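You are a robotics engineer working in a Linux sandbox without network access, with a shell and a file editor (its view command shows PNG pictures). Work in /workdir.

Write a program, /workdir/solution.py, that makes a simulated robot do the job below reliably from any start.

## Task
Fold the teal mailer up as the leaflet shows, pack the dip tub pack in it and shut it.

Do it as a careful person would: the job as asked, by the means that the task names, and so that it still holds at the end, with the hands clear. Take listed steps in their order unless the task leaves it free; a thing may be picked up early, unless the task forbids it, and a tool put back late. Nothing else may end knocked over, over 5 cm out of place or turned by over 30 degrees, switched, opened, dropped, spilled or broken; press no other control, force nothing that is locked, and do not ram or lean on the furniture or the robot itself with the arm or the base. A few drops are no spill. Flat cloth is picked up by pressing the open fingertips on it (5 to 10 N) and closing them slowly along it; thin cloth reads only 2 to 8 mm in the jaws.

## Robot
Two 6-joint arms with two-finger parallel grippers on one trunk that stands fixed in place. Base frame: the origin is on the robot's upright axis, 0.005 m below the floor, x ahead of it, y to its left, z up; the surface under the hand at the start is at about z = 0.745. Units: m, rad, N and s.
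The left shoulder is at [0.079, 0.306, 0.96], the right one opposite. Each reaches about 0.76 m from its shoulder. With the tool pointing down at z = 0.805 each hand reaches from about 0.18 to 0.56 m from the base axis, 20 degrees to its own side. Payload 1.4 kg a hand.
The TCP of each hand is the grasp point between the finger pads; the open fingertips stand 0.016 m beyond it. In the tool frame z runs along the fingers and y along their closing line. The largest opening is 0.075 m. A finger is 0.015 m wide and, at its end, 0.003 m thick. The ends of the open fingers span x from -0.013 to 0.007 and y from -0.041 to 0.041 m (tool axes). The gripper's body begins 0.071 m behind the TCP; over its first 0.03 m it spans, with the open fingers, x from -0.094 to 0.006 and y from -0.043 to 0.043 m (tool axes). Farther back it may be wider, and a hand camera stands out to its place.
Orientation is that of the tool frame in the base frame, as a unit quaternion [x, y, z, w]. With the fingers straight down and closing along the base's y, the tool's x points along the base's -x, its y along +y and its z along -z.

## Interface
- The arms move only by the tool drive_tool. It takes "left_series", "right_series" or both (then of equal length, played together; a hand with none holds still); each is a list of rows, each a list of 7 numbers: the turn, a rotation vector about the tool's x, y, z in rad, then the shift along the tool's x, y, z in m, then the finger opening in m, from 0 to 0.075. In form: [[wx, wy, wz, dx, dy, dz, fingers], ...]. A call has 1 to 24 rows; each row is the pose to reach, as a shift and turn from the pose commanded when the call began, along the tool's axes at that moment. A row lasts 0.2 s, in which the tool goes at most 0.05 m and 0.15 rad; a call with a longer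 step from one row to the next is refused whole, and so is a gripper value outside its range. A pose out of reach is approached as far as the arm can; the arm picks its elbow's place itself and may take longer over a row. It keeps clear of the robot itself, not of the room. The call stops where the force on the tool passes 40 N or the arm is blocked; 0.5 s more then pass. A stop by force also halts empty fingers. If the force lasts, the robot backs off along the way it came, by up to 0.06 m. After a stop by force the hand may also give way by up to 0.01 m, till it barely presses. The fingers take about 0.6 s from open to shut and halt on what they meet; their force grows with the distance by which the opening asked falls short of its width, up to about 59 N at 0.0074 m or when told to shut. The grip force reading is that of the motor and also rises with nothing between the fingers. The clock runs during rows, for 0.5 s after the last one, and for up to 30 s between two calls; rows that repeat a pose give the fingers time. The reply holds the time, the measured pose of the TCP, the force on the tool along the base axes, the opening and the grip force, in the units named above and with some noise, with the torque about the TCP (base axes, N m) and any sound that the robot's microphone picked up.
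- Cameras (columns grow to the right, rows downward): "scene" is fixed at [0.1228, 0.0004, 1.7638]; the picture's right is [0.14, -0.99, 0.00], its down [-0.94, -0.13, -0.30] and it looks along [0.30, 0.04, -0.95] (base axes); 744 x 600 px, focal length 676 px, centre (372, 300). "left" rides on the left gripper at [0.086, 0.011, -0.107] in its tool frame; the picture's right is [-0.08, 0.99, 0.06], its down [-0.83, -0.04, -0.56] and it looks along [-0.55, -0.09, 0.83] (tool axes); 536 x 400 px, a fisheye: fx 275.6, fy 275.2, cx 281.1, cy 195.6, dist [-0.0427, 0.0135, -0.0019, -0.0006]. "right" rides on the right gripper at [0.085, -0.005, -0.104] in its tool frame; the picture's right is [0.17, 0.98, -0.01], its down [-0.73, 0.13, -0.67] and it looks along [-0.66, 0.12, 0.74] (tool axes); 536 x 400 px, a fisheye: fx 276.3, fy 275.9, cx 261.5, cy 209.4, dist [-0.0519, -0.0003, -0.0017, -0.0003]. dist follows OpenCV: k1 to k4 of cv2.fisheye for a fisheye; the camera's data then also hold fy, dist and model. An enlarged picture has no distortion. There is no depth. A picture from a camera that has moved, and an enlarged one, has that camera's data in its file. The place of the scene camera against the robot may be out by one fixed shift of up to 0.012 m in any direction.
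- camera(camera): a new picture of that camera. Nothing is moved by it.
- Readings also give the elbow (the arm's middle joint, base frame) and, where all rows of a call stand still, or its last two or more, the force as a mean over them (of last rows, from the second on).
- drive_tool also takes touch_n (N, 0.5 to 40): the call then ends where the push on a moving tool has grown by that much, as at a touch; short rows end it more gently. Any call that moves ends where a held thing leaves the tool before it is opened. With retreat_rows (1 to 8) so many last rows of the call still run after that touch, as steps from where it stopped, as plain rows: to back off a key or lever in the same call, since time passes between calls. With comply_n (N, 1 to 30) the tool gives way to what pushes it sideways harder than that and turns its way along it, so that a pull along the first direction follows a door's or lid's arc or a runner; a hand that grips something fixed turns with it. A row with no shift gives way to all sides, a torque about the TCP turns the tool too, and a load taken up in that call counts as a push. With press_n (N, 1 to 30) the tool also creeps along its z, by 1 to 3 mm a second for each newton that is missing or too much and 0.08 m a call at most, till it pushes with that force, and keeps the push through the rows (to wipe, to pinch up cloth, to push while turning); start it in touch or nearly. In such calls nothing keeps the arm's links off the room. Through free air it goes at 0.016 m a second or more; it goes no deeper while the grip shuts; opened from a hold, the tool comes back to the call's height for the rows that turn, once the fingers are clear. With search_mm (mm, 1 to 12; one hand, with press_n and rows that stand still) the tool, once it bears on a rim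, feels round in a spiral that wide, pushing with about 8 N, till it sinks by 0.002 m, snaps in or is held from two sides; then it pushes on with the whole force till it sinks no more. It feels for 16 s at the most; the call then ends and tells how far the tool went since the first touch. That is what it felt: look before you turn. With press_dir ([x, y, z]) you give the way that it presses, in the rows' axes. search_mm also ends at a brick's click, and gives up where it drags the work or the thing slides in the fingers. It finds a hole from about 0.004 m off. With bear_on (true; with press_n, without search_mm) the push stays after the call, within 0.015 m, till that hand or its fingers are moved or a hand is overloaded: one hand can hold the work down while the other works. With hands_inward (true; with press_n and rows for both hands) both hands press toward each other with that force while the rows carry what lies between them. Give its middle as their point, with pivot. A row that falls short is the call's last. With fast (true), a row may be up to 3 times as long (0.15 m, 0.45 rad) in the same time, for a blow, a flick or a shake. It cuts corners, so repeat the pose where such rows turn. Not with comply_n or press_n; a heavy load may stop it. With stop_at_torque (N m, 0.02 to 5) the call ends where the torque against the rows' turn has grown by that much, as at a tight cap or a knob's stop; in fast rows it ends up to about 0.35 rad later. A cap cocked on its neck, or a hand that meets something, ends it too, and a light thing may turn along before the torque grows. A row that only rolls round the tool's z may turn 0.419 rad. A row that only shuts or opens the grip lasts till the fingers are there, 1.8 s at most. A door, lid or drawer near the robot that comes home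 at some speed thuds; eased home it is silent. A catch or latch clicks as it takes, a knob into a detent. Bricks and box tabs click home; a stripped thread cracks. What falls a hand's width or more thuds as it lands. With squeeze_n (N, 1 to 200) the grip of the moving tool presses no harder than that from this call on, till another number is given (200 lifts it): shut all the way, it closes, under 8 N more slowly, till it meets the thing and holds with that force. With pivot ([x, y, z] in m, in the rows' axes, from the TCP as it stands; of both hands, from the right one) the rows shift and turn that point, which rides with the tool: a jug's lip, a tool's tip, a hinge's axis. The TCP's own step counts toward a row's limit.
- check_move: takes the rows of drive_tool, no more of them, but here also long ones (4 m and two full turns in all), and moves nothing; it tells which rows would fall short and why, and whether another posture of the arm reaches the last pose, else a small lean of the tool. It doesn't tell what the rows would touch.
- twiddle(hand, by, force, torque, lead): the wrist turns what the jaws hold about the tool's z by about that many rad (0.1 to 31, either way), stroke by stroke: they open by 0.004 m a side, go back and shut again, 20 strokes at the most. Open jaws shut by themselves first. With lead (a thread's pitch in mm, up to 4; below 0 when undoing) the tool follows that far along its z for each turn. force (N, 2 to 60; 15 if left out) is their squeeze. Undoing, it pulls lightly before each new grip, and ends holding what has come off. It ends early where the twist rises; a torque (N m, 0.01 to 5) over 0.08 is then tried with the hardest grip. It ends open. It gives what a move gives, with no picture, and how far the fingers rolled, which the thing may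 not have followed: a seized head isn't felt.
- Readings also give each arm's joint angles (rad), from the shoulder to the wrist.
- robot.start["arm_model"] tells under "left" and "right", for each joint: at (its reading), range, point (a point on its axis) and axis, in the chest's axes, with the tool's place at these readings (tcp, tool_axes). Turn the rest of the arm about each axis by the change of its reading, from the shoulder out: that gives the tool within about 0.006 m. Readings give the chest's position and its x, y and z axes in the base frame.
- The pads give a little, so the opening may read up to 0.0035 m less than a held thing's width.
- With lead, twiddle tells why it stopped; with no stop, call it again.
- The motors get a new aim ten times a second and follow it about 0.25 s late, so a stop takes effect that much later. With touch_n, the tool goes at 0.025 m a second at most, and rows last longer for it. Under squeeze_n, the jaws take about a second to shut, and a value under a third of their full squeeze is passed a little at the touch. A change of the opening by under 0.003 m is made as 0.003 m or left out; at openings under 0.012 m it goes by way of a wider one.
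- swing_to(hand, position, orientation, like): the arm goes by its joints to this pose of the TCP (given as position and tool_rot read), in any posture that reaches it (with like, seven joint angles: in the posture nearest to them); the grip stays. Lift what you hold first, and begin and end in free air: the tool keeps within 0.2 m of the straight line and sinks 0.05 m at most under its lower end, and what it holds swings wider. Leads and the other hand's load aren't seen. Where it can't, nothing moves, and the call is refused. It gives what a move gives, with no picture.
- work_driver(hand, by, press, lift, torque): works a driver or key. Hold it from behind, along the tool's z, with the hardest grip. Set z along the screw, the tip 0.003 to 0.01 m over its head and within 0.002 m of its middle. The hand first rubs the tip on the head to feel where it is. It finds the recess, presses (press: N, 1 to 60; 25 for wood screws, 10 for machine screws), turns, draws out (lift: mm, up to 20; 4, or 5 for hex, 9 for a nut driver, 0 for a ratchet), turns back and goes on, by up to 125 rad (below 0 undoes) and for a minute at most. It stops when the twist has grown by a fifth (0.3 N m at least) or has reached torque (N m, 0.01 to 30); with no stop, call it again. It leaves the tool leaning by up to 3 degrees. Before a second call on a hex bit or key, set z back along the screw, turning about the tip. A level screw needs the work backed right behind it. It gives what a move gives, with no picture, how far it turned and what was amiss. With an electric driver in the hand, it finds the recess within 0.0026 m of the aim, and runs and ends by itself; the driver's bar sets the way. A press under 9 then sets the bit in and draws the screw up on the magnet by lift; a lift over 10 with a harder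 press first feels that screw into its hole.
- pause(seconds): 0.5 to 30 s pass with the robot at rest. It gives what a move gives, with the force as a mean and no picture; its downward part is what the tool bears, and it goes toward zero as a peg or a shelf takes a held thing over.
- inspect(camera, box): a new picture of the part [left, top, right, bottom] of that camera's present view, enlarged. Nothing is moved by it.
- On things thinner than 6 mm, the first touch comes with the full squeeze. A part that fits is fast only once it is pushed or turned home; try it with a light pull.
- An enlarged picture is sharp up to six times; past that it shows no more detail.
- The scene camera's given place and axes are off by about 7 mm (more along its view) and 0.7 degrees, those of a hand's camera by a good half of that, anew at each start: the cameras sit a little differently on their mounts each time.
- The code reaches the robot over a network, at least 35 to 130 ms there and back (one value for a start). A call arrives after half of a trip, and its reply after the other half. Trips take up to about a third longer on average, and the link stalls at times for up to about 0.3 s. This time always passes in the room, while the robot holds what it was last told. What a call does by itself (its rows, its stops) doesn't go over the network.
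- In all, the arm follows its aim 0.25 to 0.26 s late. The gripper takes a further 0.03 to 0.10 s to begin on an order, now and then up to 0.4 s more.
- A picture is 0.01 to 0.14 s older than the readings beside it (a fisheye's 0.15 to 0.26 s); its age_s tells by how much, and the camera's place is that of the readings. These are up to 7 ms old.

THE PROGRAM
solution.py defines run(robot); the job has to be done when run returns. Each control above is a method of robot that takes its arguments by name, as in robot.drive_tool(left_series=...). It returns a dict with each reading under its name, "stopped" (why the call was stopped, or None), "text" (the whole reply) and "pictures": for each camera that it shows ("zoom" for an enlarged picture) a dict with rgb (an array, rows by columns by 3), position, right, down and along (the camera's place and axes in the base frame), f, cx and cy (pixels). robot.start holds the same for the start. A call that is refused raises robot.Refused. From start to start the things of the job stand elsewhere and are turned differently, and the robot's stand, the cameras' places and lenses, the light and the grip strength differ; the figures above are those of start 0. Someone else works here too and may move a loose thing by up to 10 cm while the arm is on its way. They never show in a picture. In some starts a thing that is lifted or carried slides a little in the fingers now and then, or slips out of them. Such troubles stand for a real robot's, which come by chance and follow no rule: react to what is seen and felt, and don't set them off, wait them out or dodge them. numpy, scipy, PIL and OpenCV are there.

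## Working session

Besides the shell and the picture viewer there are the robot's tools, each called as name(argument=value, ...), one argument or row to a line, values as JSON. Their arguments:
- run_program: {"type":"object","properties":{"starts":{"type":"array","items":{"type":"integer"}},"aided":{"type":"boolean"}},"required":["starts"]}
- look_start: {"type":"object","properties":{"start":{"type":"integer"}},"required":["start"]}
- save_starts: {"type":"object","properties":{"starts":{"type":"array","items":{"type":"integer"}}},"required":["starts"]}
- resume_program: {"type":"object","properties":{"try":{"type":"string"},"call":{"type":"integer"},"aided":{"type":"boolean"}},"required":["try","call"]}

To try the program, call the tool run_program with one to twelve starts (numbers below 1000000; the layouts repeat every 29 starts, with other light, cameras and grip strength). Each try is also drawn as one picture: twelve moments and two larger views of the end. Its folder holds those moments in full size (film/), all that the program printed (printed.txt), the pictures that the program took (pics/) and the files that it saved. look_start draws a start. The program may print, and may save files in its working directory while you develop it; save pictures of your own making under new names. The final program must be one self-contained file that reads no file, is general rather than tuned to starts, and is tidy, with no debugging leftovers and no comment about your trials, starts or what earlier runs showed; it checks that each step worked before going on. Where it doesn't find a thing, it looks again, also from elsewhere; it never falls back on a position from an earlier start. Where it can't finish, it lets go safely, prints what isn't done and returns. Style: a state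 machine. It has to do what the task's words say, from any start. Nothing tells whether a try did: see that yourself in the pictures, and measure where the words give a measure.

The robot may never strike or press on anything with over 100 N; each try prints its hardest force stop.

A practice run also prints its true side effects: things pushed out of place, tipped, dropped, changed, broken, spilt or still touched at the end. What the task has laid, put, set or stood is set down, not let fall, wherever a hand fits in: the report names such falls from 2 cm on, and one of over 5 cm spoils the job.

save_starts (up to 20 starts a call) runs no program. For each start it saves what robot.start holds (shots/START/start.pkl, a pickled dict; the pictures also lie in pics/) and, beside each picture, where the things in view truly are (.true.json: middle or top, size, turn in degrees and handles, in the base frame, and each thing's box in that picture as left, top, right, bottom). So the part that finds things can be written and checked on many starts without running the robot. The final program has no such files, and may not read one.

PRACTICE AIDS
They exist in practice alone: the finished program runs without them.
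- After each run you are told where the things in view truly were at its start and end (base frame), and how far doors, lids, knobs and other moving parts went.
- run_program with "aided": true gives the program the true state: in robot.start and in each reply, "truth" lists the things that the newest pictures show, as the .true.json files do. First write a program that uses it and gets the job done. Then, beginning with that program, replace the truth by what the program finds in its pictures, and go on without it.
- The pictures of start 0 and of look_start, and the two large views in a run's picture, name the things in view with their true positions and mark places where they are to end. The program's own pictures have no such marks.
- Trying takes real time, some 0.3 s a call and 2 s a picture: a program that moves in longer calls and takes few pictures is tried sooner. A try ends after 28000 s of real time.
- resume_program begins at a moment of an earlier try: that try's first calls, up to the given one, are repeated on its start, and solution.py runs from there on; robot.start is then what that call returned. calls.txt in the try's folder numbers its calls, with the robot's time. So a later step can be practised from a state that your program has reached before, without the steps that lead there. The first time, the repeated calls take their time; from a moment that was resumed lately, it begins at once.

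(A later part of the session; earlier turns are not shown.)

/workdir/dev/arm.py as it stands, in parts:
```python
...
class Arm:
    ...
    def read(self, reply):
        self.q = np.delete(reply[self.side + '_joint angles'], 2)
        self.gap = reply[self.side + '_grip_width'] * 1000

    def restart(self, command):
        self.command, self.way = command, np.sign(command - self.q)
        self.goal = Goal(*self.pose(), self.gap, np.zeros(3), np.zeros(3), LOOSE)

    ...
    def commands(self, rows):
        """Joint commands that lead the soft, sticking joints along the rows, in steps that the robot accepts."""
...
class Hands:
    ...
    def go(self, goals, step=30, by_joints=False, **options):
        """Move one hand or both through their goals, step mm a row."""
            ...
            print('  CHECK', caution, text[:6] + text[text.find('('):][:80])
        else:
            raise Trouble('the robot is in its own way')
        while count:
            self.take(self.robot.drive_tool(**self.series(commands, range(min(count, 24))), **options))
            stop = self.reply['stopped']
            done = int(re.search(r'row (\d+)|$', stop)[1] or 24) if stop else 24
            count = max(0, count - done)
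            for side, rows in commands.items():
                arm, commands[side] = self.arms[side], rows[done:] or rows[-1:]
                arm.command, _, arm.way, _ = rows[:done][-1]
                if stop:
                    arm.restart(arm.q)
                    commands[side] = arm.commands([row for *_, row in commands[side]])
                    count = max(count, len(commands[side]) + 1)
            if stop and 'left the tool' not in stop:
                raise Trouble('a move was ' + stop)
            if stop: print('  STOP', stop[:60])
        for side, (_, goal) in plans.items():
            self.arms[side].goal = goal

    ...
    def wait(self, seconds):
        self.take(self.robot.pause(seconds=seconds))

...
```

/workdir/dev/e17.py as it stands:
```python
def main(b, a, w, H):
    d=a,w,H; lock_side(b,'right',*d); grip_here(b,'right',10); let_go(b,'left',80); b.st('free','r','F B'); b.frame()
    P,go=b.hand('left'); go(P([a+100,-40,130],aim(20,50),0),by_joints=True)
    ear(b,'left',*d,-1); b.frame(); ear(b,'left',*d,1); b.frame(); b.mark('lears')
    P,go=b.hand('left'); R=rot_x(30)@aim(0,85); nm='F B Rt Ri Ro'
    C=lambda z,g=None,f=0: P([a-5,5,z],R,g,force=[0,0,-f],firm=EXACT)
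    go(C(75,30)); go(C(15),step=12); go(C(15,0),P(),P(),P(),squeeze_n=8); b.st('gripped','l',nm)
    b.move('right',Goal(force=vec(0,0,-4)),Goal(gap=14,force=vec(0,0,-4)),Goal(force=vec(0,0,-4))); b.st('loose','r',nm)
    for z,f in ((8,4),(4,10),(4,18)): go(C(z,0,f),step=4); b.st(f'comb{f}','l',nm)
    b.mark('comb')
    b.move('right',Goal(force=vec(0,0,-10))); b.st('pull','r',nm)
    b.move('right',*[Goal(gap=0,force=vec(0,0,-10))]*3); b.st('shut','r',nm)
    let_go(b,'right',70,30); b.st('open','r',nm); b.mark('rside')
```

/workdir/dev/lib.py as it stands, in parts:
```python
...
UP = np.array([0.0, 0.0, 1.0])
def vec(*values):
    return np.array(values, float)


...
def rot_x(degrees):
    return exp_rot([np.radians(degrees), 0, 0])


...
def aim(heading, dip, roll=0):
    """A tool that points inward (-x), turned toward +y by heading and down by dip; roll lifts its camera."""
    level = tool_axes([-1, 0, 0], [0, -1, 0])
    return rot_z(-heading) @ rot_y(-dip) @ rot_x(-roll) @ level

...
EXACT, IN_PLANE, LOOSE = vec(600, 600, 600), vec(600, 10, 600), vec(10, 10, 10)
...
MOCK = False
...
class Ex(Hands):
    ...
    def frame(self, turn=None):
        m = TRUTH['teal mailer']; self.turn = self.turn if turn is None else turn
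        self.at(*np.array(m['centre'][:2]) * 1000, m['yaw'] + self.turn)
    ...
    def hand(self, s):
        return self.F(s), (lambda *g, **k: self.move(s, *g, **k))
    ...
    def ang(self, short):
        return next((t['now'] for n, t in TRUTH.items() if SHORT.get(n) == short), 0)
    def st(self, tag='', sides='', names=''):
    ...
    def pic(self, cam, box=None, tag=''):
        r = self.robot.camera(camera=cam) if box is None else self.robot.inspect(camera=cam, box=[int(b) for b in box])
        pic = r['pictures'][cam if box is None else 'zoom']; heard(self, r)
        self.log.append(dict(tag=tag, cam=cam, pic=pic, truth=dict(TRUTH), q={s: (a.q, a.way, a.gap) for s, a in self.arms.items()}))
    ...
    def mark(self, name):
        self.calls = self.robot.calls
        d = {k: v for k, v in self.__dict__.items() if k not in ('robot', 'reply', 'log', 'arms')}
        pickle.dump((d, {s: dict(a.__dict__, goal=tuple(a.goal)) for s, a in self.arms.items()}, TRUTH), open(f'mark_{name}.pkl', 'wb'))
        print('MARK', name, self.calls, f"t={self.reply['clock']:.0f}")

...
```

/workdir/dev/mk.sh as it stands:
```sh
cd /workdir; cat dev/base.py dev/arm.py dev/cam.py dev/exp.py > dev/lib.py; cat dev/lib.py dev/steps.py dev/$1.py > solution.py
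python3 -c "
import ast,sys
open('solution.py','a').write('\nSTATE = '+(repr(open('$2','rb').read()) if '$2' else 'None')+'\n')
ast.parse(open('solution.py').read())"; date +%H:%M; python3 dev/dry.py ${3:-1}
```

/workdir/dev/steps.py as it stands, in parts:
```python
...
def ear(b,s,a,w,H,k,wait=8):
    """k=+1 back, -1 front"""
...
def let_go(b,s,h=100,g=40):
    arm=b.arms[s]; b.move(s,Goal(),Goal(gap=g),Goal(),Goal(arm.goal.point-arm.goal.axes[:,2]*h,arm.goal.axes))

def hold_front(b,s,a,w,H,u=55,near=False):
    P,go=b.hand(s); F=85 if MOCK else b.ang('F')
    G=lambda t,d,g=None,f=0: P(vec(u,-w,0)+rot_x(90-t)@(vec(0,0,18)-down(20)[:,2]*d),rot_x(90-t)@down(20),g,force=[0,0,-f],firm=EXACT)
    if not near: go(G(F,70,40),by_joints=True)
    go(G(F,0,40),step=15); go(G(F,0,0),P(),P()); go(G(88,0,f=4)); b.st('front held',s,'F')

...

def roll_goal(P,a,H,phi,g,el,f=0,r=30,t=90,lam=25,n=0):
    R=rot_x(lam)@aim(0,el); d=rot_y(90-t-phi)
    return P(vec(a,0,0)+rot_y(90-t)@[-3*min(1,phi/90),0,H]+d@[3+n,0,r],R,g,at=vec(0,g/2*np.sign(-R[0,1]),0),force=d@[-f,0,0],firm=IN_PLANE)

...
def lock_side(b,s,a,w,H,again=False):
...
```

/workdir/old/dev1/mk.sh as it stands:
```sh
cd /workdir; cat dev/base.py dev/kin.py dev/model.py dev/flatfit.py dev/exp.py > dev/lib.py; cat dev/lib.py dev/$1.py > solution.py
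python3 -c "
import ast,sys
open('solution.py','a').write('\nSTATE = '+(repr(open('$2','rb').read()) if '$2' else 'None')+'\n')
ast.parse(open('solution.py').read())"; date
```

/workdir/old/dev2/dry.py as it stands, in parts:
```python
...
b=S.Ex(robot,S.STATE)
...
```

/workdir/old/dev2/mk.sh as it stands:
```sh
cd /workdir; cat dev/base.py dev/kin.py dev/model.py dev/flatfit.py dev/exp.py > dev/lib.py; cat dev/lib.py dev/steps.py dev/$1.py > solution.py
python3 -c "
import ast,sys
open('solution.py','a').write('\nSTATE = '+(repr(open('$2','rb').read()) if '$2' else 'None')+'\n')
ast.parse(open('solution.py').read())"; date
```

resume_program(
  try="053_start1",
  call=122,
  aided=true,
)

```text
start 1: the program ran to its end; ended at 281 s after 53 calls; force stops 0; side effects: tub mailer is still touched; tub mailer left back ear is still touched; tub mailer left side is still touched; tub mailer left dust is still touched; picture: runs/055_start1/film.png
truly, at the start (base frame, m): teal mailer middle [0.304, 0.076, 0.737], turned -93.0 degrees; dip tub pack middle [0.604, -0.197, 0.756], turned 151.0 degrees; teal mailer inside top [0.308, 0.076, 0.738], turned -93.0 degrees; teal mailer left outer wall middle [0.311, 0.199, 0.737], turned to -0.0 degrees (shut 90.0, open 0.0); teal mailer left front ear middle [0.234, 0.195, 0.737], turned to -0.0 degrees (shut 90.0, open 0.0); teal mailer left wall top middle [0.313, 0.229, 0.737], turned to 0.0 degrees (shut 90.0, open 0.0); teal mailer left back ear middle [0.387, 0.187, 0.737], turned to 0.0 degrees (shut 90.0, open 0.0); teal mailer left inner wall middle [0.314, 0.259, 0.737], turned to 0.0 degrees (shut 90.0, open 0.0); teal mailer front wall middle [0.227, 0.08, 0.737], turned to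 -0.0 degrees (shut 90.0, open 0.0); teal mailer back wall middle [0.382, 0.072, 0.737], turned to -0.0 degrees (shut 90.0, open 0.0); teal mailer left lid wing middle [0.465, 0.171, 0.737], turned to 0.0 degrees (shut 90.0, open 0.0); teal mailer lid middle [0.459, 0.068, 0.737], turned to -0.0 degrees (shut 90.0, open 0.0); teal mailer right outer wall middle [0.298, -0.047, 0.737], turned to -0.0 degrees (shut 90.0, open 0.0); teal mailer right front ear middle [0.221, -0.035, 0.737], turned to -0.0 degrees (shut 90.0, open 0.0); teal mailer right back ear middle [0.375, -0.043, 0.737], turned to 0.0 degrees (shut 90.0, open 0.0); teal mailer right wall top middle [0.296, -0.077, 0.737], turned to 0.0 degrees (shut 90.0, open 0.0)
truly, at the end (base frame, m): teal mailer middle [0.38, -0.002, 0.743], turned -89.0 degrees; dip tub pack middle [0.604, -0.197, 0.756], turned 151.0 degrees; teal mailer inside top [0.384, -0.002, 0.744], turned -89.0 degrees; teal mailer left back ear middle [0.408, 0.093, 0.762], turned to 88.1 degrees (shut 90.0, open 0.0); teal mailer left outer wall middle [0.379, 0.121, 0.737], turned to 3.4 degrees (shut 90.0, open 0.0); teal mailer left front ear middle [0.328, 0.11, 0.765], turned to 36.3 degrees (shut 90.0, open 0.0); teal mailer right inner wall middle [0.381, -0.102, 0.807], turned to 67.1 degrees (shut 90.0, open 0.0); teal mailer left wall top middle [0.379, 0.151, 0.737], turned to 0.4 degrees (shut 90.0, open 0.0); teal mailer right front ear middle [0.338, -0.094, 0.781], turned to 87.4 degrees (shut 90.0, open 0.0); teal mailer right wall top middle [0.382, -0.128, 0.796], turned to 41.7 degrees (shut 90.0, open 0.0); teal mailer right lid wing middle [0.434, -0.099, 0.852], turned to -1.5 degrees (shut 90.0, open 0.0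); teal mailer right outer wall middle [0.382, -0.113, 0.771], turned to 51.8 degrees (shut 90.0, open 0.0); teal mailer left inner wall middle [0.379, 0.181, 0.737], turned to 0.2 degrees (shut 90.0, open 0.0); teal mailer right back ear middle [0.409, -0.093, 0.773], turned to 89.6 degrees (shut 90.0, open 0.0); teal mailer left lid wing middle [0.433, 0.108, 0.84], turned to -3.1 degrees (shut 90.0, open 0.0); teal mailer back wall middle [0.431, 0.0, 0.77], turned to 91.4 degrees (shut 90.0, open 0.0)
truly, parts that move: teal mailer left outer wall turns from 90 (shut) to 0 (open) degrees: -0 at the start, -0 to 3.4 on the way, 3.4 at the end; teal mailer left front ear turns from 90 (shut) to 0 (open) degrees: -0 at the start, -0 to 40.3 on the way, 36.3 at the end; teal mailer left wall top turns from 90 (shut) to 0 (open) degrees: 0 at the start, 0 to 0.4 on the way, 0.4 at the end; teal mailer left back ear turns from 90 (shut) to 0 (open) degrees: 0 at the start, 0 to 172 on the way, 88.1 at the end; teal mailer left inner wall turns from 90 (shut) to 0 (open) degrees: 0 at the start, 0 to 0.2 on the way, 0.2 at the end; teal mailer front wall turns from 90 (shut) to 0 (open) degrees: -0 at the start, -0 to 90.2 on the way, 81.2 at the end; teal mailer back wall turns from 90 (shut) to 0 (open) degrees: -0 at the start, -0 to 91.4 on the way, 91.4 at the end; teal mailer left lid wing turns from 90 (shut) to 0 (open) degrees: 0 at the start, -3.1 to 0.7 on the way, -3.1 at the end
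90 r[66 -2 56] e[3 -2 -1] F[-1 1 -4] g39.5 m[0 0 0]-90 B=80 F=90 Ri=24 Ro=91 Rt=75 
135 r[69 2 37] e[0 2 3] F[1 1 -4] g28.3 m[0 0 0]-90 Rfe=98 Ri=60 Ro=91 Rt=77 
  STOP stopped in row 6 (right hand): the held thing left the tool;
170 r[83 3 32] e[-2 3 7] F[-1 1 -4] g13.0 m[0 0 0]-90 Rbe=91 Rfe=91 Ri=95 Ro=90 Rt=75 
shut r[89 3 32] e[-3 3 8] F[-1 2 -5] g11.6 m[0 0 0]-90 B=82 F=90 Ri=101 Ro=91 Rt=71 
free r[92 3 32] e[2 0 0] F[0 0 -9] g8.6 m[0 0 2]-90/1 B=82 F=85 Rfe=90 Ri=109 
pre l[119 -62 41] e[-5 5 9] F[2 0 3] m[0 0 3]-90/2 Lfe=8 
90 l[93 -7 49] e[-6 11 17] F[0 0 -1] m[0 0 3]-90/2 Lfe=40 
150 l[53 -26 48] e[-8 3 16] F[2 -1 2] m[1 1 3]-91/2 F=82 Lfe=40 
rest m[1 1 2]-90/1 Lfe=36 
pre l[108 85 38] e[-7 7 18] F[1 0 -1] m[0 -1 2]-90/1 
90 l[100 35 35] e[0 8 15] F[-3 1 -3] m[1 -4 1]-88/1 B=82 Lbe=86 
150 l[62 37 35] e[-4 6 15] F[-1 3 -1] m[1 -3 1]-89/1 B=82 Lbe=172 lid=0 
rest m[1 -2 2]-90/1 B=82 Lbe=103 
MARK lears 155 t=260
gripped l[91 10 27] e[0 5 12] F[-2 4 -10] g3.2 m[1 0 0]-90 B=82 F=82 Lbe=88 Ri=110 Ro=90 Rt=70 
loose r[91 -1 27] e[4 -5 -5] F[0 0 -2] g14.0 m[3 -2 0]-90 B=82 F=80 Ri=106 Ro=89 Rt=65 
comb4 l[89 6 22] e[-2 1 14] F[-2 6 -16] g3.6 m[3 -2 0]-90 B=82 F=80 Ri=106 Rw=-0 Ro=89 Rt=65 
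comb10 l[91 3 16] e[0 -2 12] F[-2 5 -21] g3.9 m[3 -2 0]-90 B=82 F=80 Ri=106 Ro=89 Rt=65 
comb18 l[94 0 4] e[3 -5 0] F[-1 1 -20] g3.7 m[3 -2 0]-90 B=82 F=80 Ri=106 Ro=89 Rt=65 
MARK comb 169 t=274
pull r[91 -1 27] e[4 -6 -5] F[0 0 -8] g14.0 m[2 -2 0]-90 B=82 F=80 Ri=106 Ro=89 Rt=65 
shut r[92 -1 27] e[5 -6 -5] F[0 0 -8] g8.6 m[2 -2 0]-90 B=82 F=81 Ri=114 Ro=90 Rt=66 
open r[89 -24 96] e[-1 2 1] F[1 -1 1] g30.0 m[2 -1 6]-89/3 B=91 F=81 Lw=-3 Lo=3 Rfe=87 Ri=67 Ro=52 Rt=42 
MARK rside 175 t=281
```

```bash
cd /workdir && python3 - <<'E'
s=open('dev/arm.py').read()
old=s[s.index("            for side, rows in commands.items():\n                arm, commands[side]"):s.index("            if stop and 'left the tool'")]
new='''            for side, arm in self.arms.items():
                if side in commands:
                    arm.command, _, arm.way, _ = commands[side][:done][-1]
                    commands[side] = commands[side][done:] or commands[side][-1:]
                if stop:
                    arm.command = arm.q
                if stop and side in commands:
                    commands[side] = arm.commands([row for *_, row in commands[side]])
                    count = max(count, len(commands[side]) + 1)
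'''
s=s.replace(old,new)
s=s.replace("""            if stop and 'left the tool' not in stop:
""","""            if stop and 'left the tool' not in stop:
                for arm in self.arms.values():
                    arm.restart(arm.q)
""")
open('dev/arm.py','w').write(s)
s=open('dev/steps.py').read().replace("t=90,lam=25,n=0","t=90,lam=40,n=0"); open('dev/steps.py','w').write(s)
open('dev/e17.py','w').write('''def main(b, a, w, H):
    d=a,w,H; s='right'; P,go=b.hand(s); W=lambda *x,**k: roll_goal(P,a,H,*x,**k); nm='F B Rt Ri Ro'
    go(W(0,30,55,1),W(30,40,60,2),W(60,40,65,2),step=6)
    lock_side(b,'right',*d); b.wait(1); b.st('waited','r',nm)
    let_go(b,'right',70,30); b.st('open','r',nm); b.mark('rside')
''')
E
sh dev/mk.sh e17 runs/051_start1/mark_rup.pkl
```

```text
09:33
dry ok
```

resume_program(
  try="051_start1",
  call=120,
  aided=true,
)

```text
start 1: the program ran to its end; ended at 215 s after 14 calls; force stops 0; side effects: tub mailer front is still touched; picture: runs/056_start1/film.png
truly, at the start (base frame, m): teal mailer middle [0.304, 0.076, 0.737], turned -93.0 degrees; dip tub pack middle [0.604, -0.197, 0.756], turned 151.0 degrees; teal mailer inside top [0.308, 0.076, 0.738], turned -93.0 degrees; teal mailer left outer wall middle [0.311, 0.199, 0.737], turned to -0.0 degrees (shut 90.0, open 0.0); teal mailer left front ear middle [0.234, 0.195, 0.737], turned to -0.0 degrees (shut 90.0, open 0.0); teal mailer left wall top middle [0.313, 0.229, 0.737], turned to 0.0 degrees (shut 90.0, open 0.0); teal mailer left back ear middle [0.387, 0.187, 0.737], turned to 0.0 degrees (shut 90.0, open 0.0); teal mailer left inner wall middle [0.314, 0.259, 0.737], turned to 0.0 degrees (shut 90.0, open 0.0); teal mailer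 front wall middle [0.227, 0.08, 0.737], turned to -0.0 degrees (shut 90.0, open 0.0); teal mailer back wall middle [0.382, 0.072, 0.737], turned to -0.0 degrees (shut 90.0, open 0.0); teal mailer left lid wing middle [0.465, 0.171, 0.737], turned to 0.0 degrees (shut 90.0, open 0.0); teal mailer lid middle [0.459, 0.068, 0.737], turned to -0.0 degrees (shut 90.0, open 0.0); teal mailer right outer wall middle [0.298, -0.047, 0.737], turned to -0.0 degrees (shut 90.0, open 0.0); teal mailer right front ear middle [0.221, -0.035, 0.737], turned to -0.0 degrees (shut 90.0, open 0.0); teal mailer right back ear middle [0.375, -0.043, 0.737], turned to 0.0 degrees (shut 90.0, open 0.0); teal mailer right wall top middle [0.296, -0.077, 0.737], turned to 0.0 degrees (shut 90.0, open 0.0)
truly, at the end (base frame, m): teal mailer middle [0.382, 0.001, 0.737], turned -90.0 degrees; dip tub pack middle [0.604, -0.197, 0.756], turned 151.0 degrees; teal mailer inside top [0.385, 0.001, 0.739], turned -90.0 degrees; teal mailer front wall middle [0.331, 0.002, 0.764], turned to 90.4 degrees (shut 90.0, open 0.0); teal mailer left front ear middle [0.331, 0.117, 0.763], turned to 0.0 degrees (shut 90.0, open 0.0); teal mailer right inner wall middle [0.381, -0.104, 0.797], turned to 62.2 degrees (shut 90.0, open 0.0); teal mailer right front ear middle [0.353, -0.091, 0.763], turned to 89.5 degrees (shut 90.0, open 0.0); teal mailer right wall top middle [0.381, -0.128, 0.783], turned to 41.8 degrees (shut 90.0, open 0.0); teal mailer right outer wall middle [0.381, -0.112, 0.759], turned to 51.2 degrees (shut 90.0, open 0.0); teal mailer left outer wall middle [0.382, 0.124, 0.737], turned to 0.6 degrees (shut 90.0, open 0.0); teal mailer right back ear middle [0.415, -0.092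, 0.767], turned to 88.7 degrees (shut 90.0, open 0.0); teal mailer left wall top middle [0.382, 0.155, 0.738], turned to 0.4 degrees (shut 90.0, open 0.0); teal mailer back wall middle [0.438, 0.001, 0.764], turned to 79.6 degrees (shut 90.0, open 0.0); teal mailer left back ear middle [0.438, 0.116, 0.762], turned to 0.0 degrees (shut 90.0, open 0.0); teal mailer right lid wing middle [0.449, -0.103, 0.84], turned to 1.5 degrees (shut 90.0, open 0.0); teal mailer left inner wall middle [0.383, 0.185, 0.738], turned to 0.2 degrees (shut 90.0, open 0.0)
truly, parts that move: teal mailer left outer wall turns from 90 (shut) to 0 (open) degrees: -0 at the start, -0 to 0.7 on the way, 0.6 at the end; teal mailer left front ear turns from 90 (shut) to 0 (open) degrees: -0 at the start, -0 to -0 on the way, 0 at the end; teal mailer left wall top turns from 90 (shut) to 0 (open) degrees: 0 at the start, 0 to 0.4 on the way, 0.4 at the end; teal mailer left back ear turns from 90 (shut) to 0 (open) degrees: 0 at the start, 0 to 0 on the way, 0 at the end; teal mailer left inner wall turns from 90 (shut) to 0 (open) degrees: 0 at the start, 0 to 0.2 on the way, 0.2 at the end; teal mailer front wall turns from 90 (shut) to 0 (open) degrees: -0 at the start, -0 to 90.4 on the way, 90.4 at the end; teal mailer back wall turns from 90 (shut) to 0 (open) degrees: -0 at the start, -0 to 81.8 on the way, 79.6 at the end; teal mailer left lid wing turns from 90 (shut) to 0 (open) degrees: 0 at the start, 0 to 0 on the way, 0 at the end
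90 r[60 2 59] e[-3 2 3] F[-1 1 -5] g40.6 m[0 0 0]-90 B=80 F=90 Ri=19 Ro=91 Rt=73 
135 r[70 7 39] e[0 7 4] F[1 -1 -2] g29.8 m[0 0 0]-90 Rbe=94 Ri=64 Ro=90 Rt=75 
  STOP stopped in row 6 (right hand): the held thing left the tool;
170 r[82 9 34] e[-3 9 9] F[-1 1 -4] g13.0 m[0 0 0]-90 Rbe=89 Rfe=89 Ri=97 Ro=89 Rt=75 
shut r[90 9 33] e[-3 9 10] F[-1 2 -5] g8.6 m[0 0 0]-90 B=82 F=90 Ri=112 Ro=90 Rt=68 
waited r[90 9 33] e[-3 9 10] F[-1 2 -5] g8.6 m[0 0 0]-90 B=82 F=90 Ri=112 Ro=90 Rt=68 
open r[91 -45 78] e[-4 0 1] F[1 0 0] g29.9 m[1 0 0]-90 B=80 F=90 Ri=62 Ro=51 Rt=42 
MARK rside 134 t=215
```

```bash
cd /workdir && python3 - <<'E'
s=open('dev/steps.py').read()
i=s.index('def roll_goal(')
s=s[:i]+'''def comb(b,s,a,w,H,f=5):
    P,go=b.hand(s); B=70 if MOCK else b.ang('B'); top=.705*H+(.295*H-3.5)*14/(w-4.5)*2; R=aim(22,32,-8)
    def C(t,up=0,f=0):
        return P(vec(a-6,w-18.5,up+7)+rot_x(t-90)@[0,18.5-w,top],R,0,at=vec(-11.5,0,-28),force=[0,0,-f],firm=EXACT)
    go(C(B,35)); go(C(B,5),C(B,0,.5),C((B+90)/2,0,1),C(90,0,1),step=4); b.st('comb',s,'B F'); go(C(90,0,f)); b.st('comb',s,'B F')

'''+s[i:]
open('dev/steps.py','w').write(s)
open('dev/e17.py','w').write('''def main(b, a, w, H):
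    d=a,w,H; b.frame(); P,go=b.hand('right'); go(P([a+40,-20,H+80])); let_go(b,'left',70)
    P,go=b.hand('left'); go(P([a+100,-40,130],aim(20,50),0),by_joints=True); b.frame()
    hold_front(b,'right',*d,u=35); b.frame()
    ear(b,'left',*d,-1); b.frame(); ear(b,'left',*d,1); b.frame(); b.mark('lears')
    comb(b,'left',*d); b.pic('left'); let_go(b,'right'); b.st('combed','l','B F'); b.frame(); b.mark('comb')
    lock_side(b,'right',*d,again=True); let_go(b,'right',70,30); b.st('open','r','Ro Rt Ri'); b.mark('rside')
''')
E
sh dev/mk.sh e17 runs/056_start1/mark_rside.pkl
```

```text
09:36
dry ok
```

resume_program(
  try="056_start1",
  call=134,
  aided=true,
)

```text
start 1: the program ran to its end; ended at 304 s after 58 calls; force stops 0; side effects: tub mailer left front ear is still touched; tub mailer left back ear is still touched; picture: runs/057_start1/film.png
truly, at the start (base frame, m): teal mailer middle [0.304, 0.076, 0.737], turned -93.0 degrees; dip tub pack middle [0.604, -0.197, 0.756], turned 151.0 degrees; teal mailer inside top [0.308, 0.076, 0.738], turned -93.0 degrees; teal mailer left outer wall middle [0.311, 0.199, 0.737], turned to -0.0 degrees (shut 90.0, open 0.0); teal mailer left front ear middle [0.234, 0.195, 0.737], turned to -0.0 degrees (shut 90.0, open 0.0); teal mailer left wall top middle [0.313, 0.229, 0.737], turned to 0.0 degrees (shut 90.0, open 0.0); teal mailer left back ear middle [0.387, 0.187, 0.737], turned to 0.0 degrees (shut 90.0, open 0.0); teal mailer left inner wall middle [0.314, 0.259, 0.737], turned to 0.0 degrees (shut 90.0, open 0.0); teal mailer front wall middle [0.227, 0.08, 0.737], turned to -0.0 degrees (shut 90.0, open 0.0); teal mailer back wall middle [0.382, 0.072, 0.737], turned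 to -0.0 degrees (shut 90.0, open 0.0); teal mailer left lid wing middle [0.465, 0.171, 0.737], turned to 0.0 degrees (shut 90.0, open 0.0); teal mailer lid middle [0.459, 0.068, 0.737], turned to -0.0 degrees (shut 90.0, open 0.0); teal mailer right outer wall middle [0.298, -0.047, 0.737], turned to -0.0 degrees (shut 90.0, open 0.0); teal mailer right front ear middle [0.221, -0.035, 0.737], turned to -0.0 degrees (shut 90.0, open 0.0); teal mailer right back ear middle [0.375, -0.043, 0.737], turned to 0.0 degrees (shut 90.0, open 0.0); teal mailer right wall top middle [0.296, -0.077, 0.737], turned to 0.0 degrees (shut 90.0, open 0.0)
truly, at the end (base frame, m): teal mailer middle [0.39, -0.001, 0.737], turned -93.0 degrees; dip tub pack middle [0.604, -0.197, 0.756], turned 151.0 degrees; teal mailer inside top [0.394, -0.002, 0.738], turned -93.0 degrees; teal mailer left front ear middle [0.365, 0.092, 0.764], turned to 91.8 degrees (shut 90.0, open 0.0); teal mailer left back ear middle [0.425, 0.086, 0.764], turned to 97.6 degrees (shut 90.0, open 0.0); teal mailer right inner wall middle [0.384, -0.107, 0.797], turned to 62.3 degrees (shut 90.0, open 0.0); teal mailer left outer wall middle [0.397, 0.122, 0.737], turned to 1.0 degrees (shut 90.0, open 0.0); teal mailer right front ear middle [0.354, -0.093, 0.764], turned to 88.7 degrees (shut 90.0, open 0.0); teal mailer right wall top middle [0.382, -0.131, 0.783], turned to 41.8 degrees (shut 90.0, open 0.0); teal mailer left wall top middle [0.399, 0.152, 0.738], turned to 0.3 degrees (shut 90.0, open 0.0); teal mailer right outer wall middle [0.383, -0.114, 0.758], turned to 51.3 degrees (shut 90.0, open 0.0); teal mailer left lid wing middle [0.452, 0.099, 0.841], turned to -1.0 degrees (shut 90.0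, open 0.0); teal mailer front wall middle [0.337, 0.002, 0.764], turned to 85.8 degrees (shut 90.0, open 0.0); teal mailer right back ear middle [0.414, -0.096, 0.764], turned to 89.1 degrees (shut 90.0, open 0.0); teal mailer back wall middle [0.442, -0.004, 0.764], turned to 87.3 degrees (shut 90.0, open 0.0); teal mailer right lid wing middle [0.439, -0.108, 0.841], turned to 1.4 degrees (shut 90.0, open 0.0)
truly, parts that move: teal mailer left outer wall turns from 90 (shut) to 0 (open) degrees: -0 at the start, -0 to 1 on the way, 1 at the end; teal mailer left front ear turns from 90 (shut) to 0 (open) degrees: -0 at the start, -0 to 157.6 on the way, 91.8 at the end; teal mailer left wall top turns from 90 (shut) to 0 (open) degrees: 0 at the start, 0 to 0.4 on the way, 0.3 at the end; teal mailer left back ear turns from 90 (shut) to 0 (open) degrees: 0 at the start, 0 to 167.3 on the way, 97.6 at the end; teal mailer left inner wall turns from 90 (shut) to 0 (open) degrees: 0 at the start, 0 to 0.2 on the way, 0.2 at the end; teal mailer front wall turns from 90 (shut) to 0 (open) degrees: -0 at the start, -0 to 90.4 on the way, 85.8 at the end; teal mailer back wall turns from 90 (shut) to 0 (open) degrees: -0 at the start, -0 to 88 on the way, 87.3 at the end; teal mailer left lid wing turns from 90 (shut) to 0 (open) degrees: 0 at the start, -1.8 to 0.7 on the way, -1 at the end
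front held r[34 -47 16] e[-1 5 -2] F[1 -1 -1] g2.1 m[-2 7 0]-92 B=77 F=86 lid=1 
pre l[124 -67 30] e[-1 -1 -2] F[1 0 2] m[1 -1 0]-92 
90 l[101 -16 32] e[2 2 0] F[-1 0 0] m[2 0 0]-92 Lfe=83 
150 l[61 -34 30] e[0 -4 -2] F[-1 -1 0] m[3 -1 0]-92 Lfe=158 
rest m[3 -1 0]-92 Lfe=94 
pre l[113 76 19] e[-2 -2 -1] F[1 0 1] m[0 -1 0]-92 
90 l[102 24 16] e[3 -3 -4] F[-2 1 0] m[-2 -6 0]-90 B=79 Lbe=88 
150 l[66 33 21] e[0 2 1] F[-1 2 -1] m[-2 -5 0]-90 B=70 Lbe=166 
rest m[-2 -5 0]-91 B=70 Lbe=100 
MARK lears 166 t=274
comb l[90 1 53] e[0 1 1] F[0 0 -2] m[0 0 0]-91 B=86 F=88 
comb l[91 0 51] e[1 0 -1] F[0 0 -5] m[1 0 0]-91 B=88 F=88 
combed l[91 1 51] e[1 1 -1] F[0 0 -5] m[1 0 0]-91 B=88 F=88 
MARK comb 175 t=284
again r[83 -1 66] e[-2 -1 1] F[0 0 0] g48.1 m[0 0 0]-91 Ri=65 Ro=60 Rt=43 
90 r[67 -6 51] e[4 -6 -6] F[0 0 -1] g39.3 m[0 0 0]-91 B=88 F=88 Ri=74 Ro=79 Rt=50 
135 r[74 -4 30] e[4 -4 -5] F[2 0 0] g28.7 m[0 0 0]-91 Ri=96 Ro=88 Rt=59 
170 r[82 -2 26] e[-3 -2 1] F[0 1 -2] g14.3 m[0 0 0]-91 Ri=105 Ro=89 Rt=66 
shut r[93 0 26] e[0 0 2] F[-1 1 -3] g8.7 m[1 0 0]-91 B=87 F=86 Ri=108 Ro=90 Rt=72 
open r[93 -46 78] e[-2 -1 1] F[0 0 0] g29.6 m[2 -5 0]-93 Lbe=98 Lfe=92 Ri=62 Ro=51 Rt=42 
MARK rside 192 t=304
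```

```bash
cd /workdir && cat > dev/e17.py <<'E'
def main(b, a, w, H):
    s='right'; P,go=b.hand(s); W=lambda *x,**k: roll_goal(P,a,H,*x,**k); nm='F B Rt Ri Ro'
    D=lambda g,f: g._replace(force=g.force-f*UP)
    go(W(95,55,45,t=50,n=45),by_joints=True); go(W(95,55,45,t=50,n=3),step=15); go(W(92,48,55,t=70,n=2),step=6)
    go(W(90,40,68,2.5),W(112,36,75,2.5),D(W(135,29,80,2.5),2),step=5); b.st('135',s,nm)
    go(D(W(155,20,85),5),D(W(170,14,88),6),step=4,squeeze_n=10); b.st('170',s,nm)
    for f in (8,14):
        go(P(vec(a-3.3,0,H-35),gap=0,force=[0,0,-f]),P(force=[0,0,-f])); b.st(f'shut{f}',s,nm)
    go(*[P(force=[0,0,-10])]*3,squeeze_n=200); b.st('full',s,nm)
    let_go(b,s,70,30); b.st('open',s,nm); b.mark('rside')
E
sh dev/mk.sh e17 runs/057_start1/mark_comb.pkl
```

```text
10:03
dry ok
```

resume_program(
  try="057_start1",
  call=175,
  aided=true,
)

```text
start 1: the program ran to its end; ended at 307 s after 19 calls; force stops 0; side effects: tub mailer left front ear is still touched; tub mailer left back ear is still touched; picture: runs/058_start1/film.png
truly, at the start (base frame, m): teal mailer middle [0.304, 0.076, 0.737], turned -93.0 degrees; dip tub pack middle [0.604, -0.197, 0.756], turned 151.0 degrees; teal mailer inside top [0.308, 0.076, 0.738], turned -93.0 degrees; teal mailer left outer wall middle [0.311, 0.199, 0.737], turned to -0.0 degrees (shut 90.0, open 0.0); teal mailer left front ear middle [0.234, 0.195, 0.737], turned to -0.0 degrees (shut 90.0, open 0.0); teal mailer left wall top middle [0.313, 0.229, 0.737], turned to 0.0 degrees (shut 90.0, open 0.0); teal mailer left back ear middle [0.387, 0.187, 0.737], turned to 0.0 degrees (shut 90.0, open 0.0); teal mailer left inner wall middle [0.314, 0.259, 0.737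], turned to 0.0 degrees (shut 90.0, open 0.0); teal mailer front wall middle [0.227, 0.08, 0.737], turned to -0.0 degrees (shut 90.0, open 0.0); teal mailer back wall middle [0.382, 0.072, 0.737], turned to -0.0 degrees (shut 90.0, open 0.0); teal mailer left lid wing middle [0.465, 0.171, 0.737], turned to 0.0 degrees (shut 90.0, open 0.0); teal mailer lid middle [0.459, 0.068, 0.737], turned to -0.0 degrees (shut 90.0, open 0.0); teal mailer right outer wall middle [0.298, -0.047, 0.737], turned to -0.0 degrees (shut 90.0, open 0.0); teal mailer right front ear middle [0.221, -0.035, 0.737], turned to -0.0 degrees (shut 90.0, open 0.0); teal mailer right back ear middle [0.375, -0.043, 0.737], turned to 0.0 degrees (shut 90.0, open 0.0); teal mailer right wall top middle [0.296, -0.077, 0.737], turned to 0.0 degrees (shut 90.0, open 0.0)
truly, at the end (base frame, m): teal mailer middle [0.389, -0.002, 0.737], turned -94.0 degrees; dip tub pack middle [0.604, -0.197, 0.756], turned 151.0 degrees; teal mailer inside top [0.393, -0.002, 0.738], turned -94.0 degrees; teal mailer left front ear middle [0.365, 0.092, 0.764], turned to 91.9 degrees (shut 90.0, open 0.0); teal mailer left back ear middle [0.425, 0.086, 0.764], turned to 97.3 degrees (shut 90.0, open 0.0); teal mailer right inner wall middle [0.383, -0.107, 0.797], turned to 62.9 degrees (shut 90.0, open 0.0); teal mailer right front ear middle [0.353, -0.093, 0.764], turned to 88.7 degrees (shut 90.0, open 0.0); teal mailer left outer wall middle [0.397, 0.121, 0.737], turned to 1.0 degrees (shut 90.0, open 0.0); teal mailer right wall top middle [0.381, -0.131, 0.783], turned to 41.8 degrees (shut 90.0, open 0.0); teal mailer right outer wall middle [0.382, -0.114, 0.758], turned to 51.3 degrees (shut 90.0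, open 0.0); teal mailer left wall top middle [0.399, 0.152, 0.738], turned to 0.3 degrees (shut 90.0, open 0.0); teal mailer left lid wing middle [0.451, 0.099, 0.841], turned to -1.1 degrees (shut 90.0, open 0.0); teal mailer front wall middle [0.337, 0.002, 0.764], turned to 86.2 degrees (shut 90.0, open 0.0); teal mailer right back ear middle [0.413, -0.096, 0.764], turned to 89.0 degrees (shut 90.0, open 0.0); teal mailer back wall middle [0.442, -0.005, 0.764], turned to 87.9 degrees (shut 90.0, open 0.0); teal mailer right lid wing middle [0.437, -0.109, 0.841], turned to 1.4 degrees (shut 90.0, open 0.0)
truly, parts that move: teal mailer left outer wall turns from 90 (shut) to 0 (open) degrees: -0 at the start, -0 to 1 on the way, 1 at the end; teal mailer left front ear turns from 90 (shut) to 0 (open) degrees: -0 at the start, -0 to 157.6 on the way, 91.9 at the end; teal mailer left wall top turns from 90 (shut) to 0 (open) degrees: 0 at the start, 0 to 0.4 on the way, 0.3 at the end; teal mailer left back ear turns from 90 (shut) to 0 (open) degrees: 0 at the start, 0 to 167.3 on the way, 97.3 at the end; teal mailer left inner wall turns from 90 (shut) to 0 (open) degrees: 0 at the start, 0 to 0.2 on the way, 0.2 at the end; teal mailer front wall turns from 90 (shut) to 0 (open) degrees: -0 at the start, -0 to 90.4 on the way, 86.2 at the end; teal mailer back wall turns from 90 (shut) to 0 (open) degrees: -0 at the start, -0 to 88 on the way, 87.9 at the end; teal mailer left lid wing turns from 90 (shut) to 0 (open) degrees: 0 at the start, -1.8 to 0.7 on the way, -1.1 at the end
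135 r[80 -10 23] e[10 -10 -12] F[2 -1 0] g29.6 m[0 -1 0]-91 B=88 F=88 Ri=102 Ro=89 Rt=65 
170 r[84 -14 14] e[-1 -14 -11] F[2 -1 -1] g14.2 m[0 -1 0]-91 B=88 F=87 Ri=107 Ro=90 Rt=69 
shut8 r[94 -13 12] e[1 -13 -7] F[1 1 -6] g9.5 m[0 -1 0]-91 B=88 F=87 Ri=109 Ro=90 Rt=71 
shut14 r[94 -13 11] e[1 -13 -7] F[1 1 -13] g9.5 m[0 -1 0]-91 B=88 F=87 Ri=108 Ro=90 Rt=72 
full r[93 -12 12] e[1 -12 -6] F[0 2 -10] g8.9 m[0 -1 0]-91 B=88 F=87 Ri=108 Ro=90 Rt=72 
open r[93 -45 74] e[-2 0 1] F[0 0 0] g30.0 m[3 -6 0]-94 B=88 F=86 Lbe=97 Ri=63 Ro=51 Rt=42 
MARK rside 194 t=307
```

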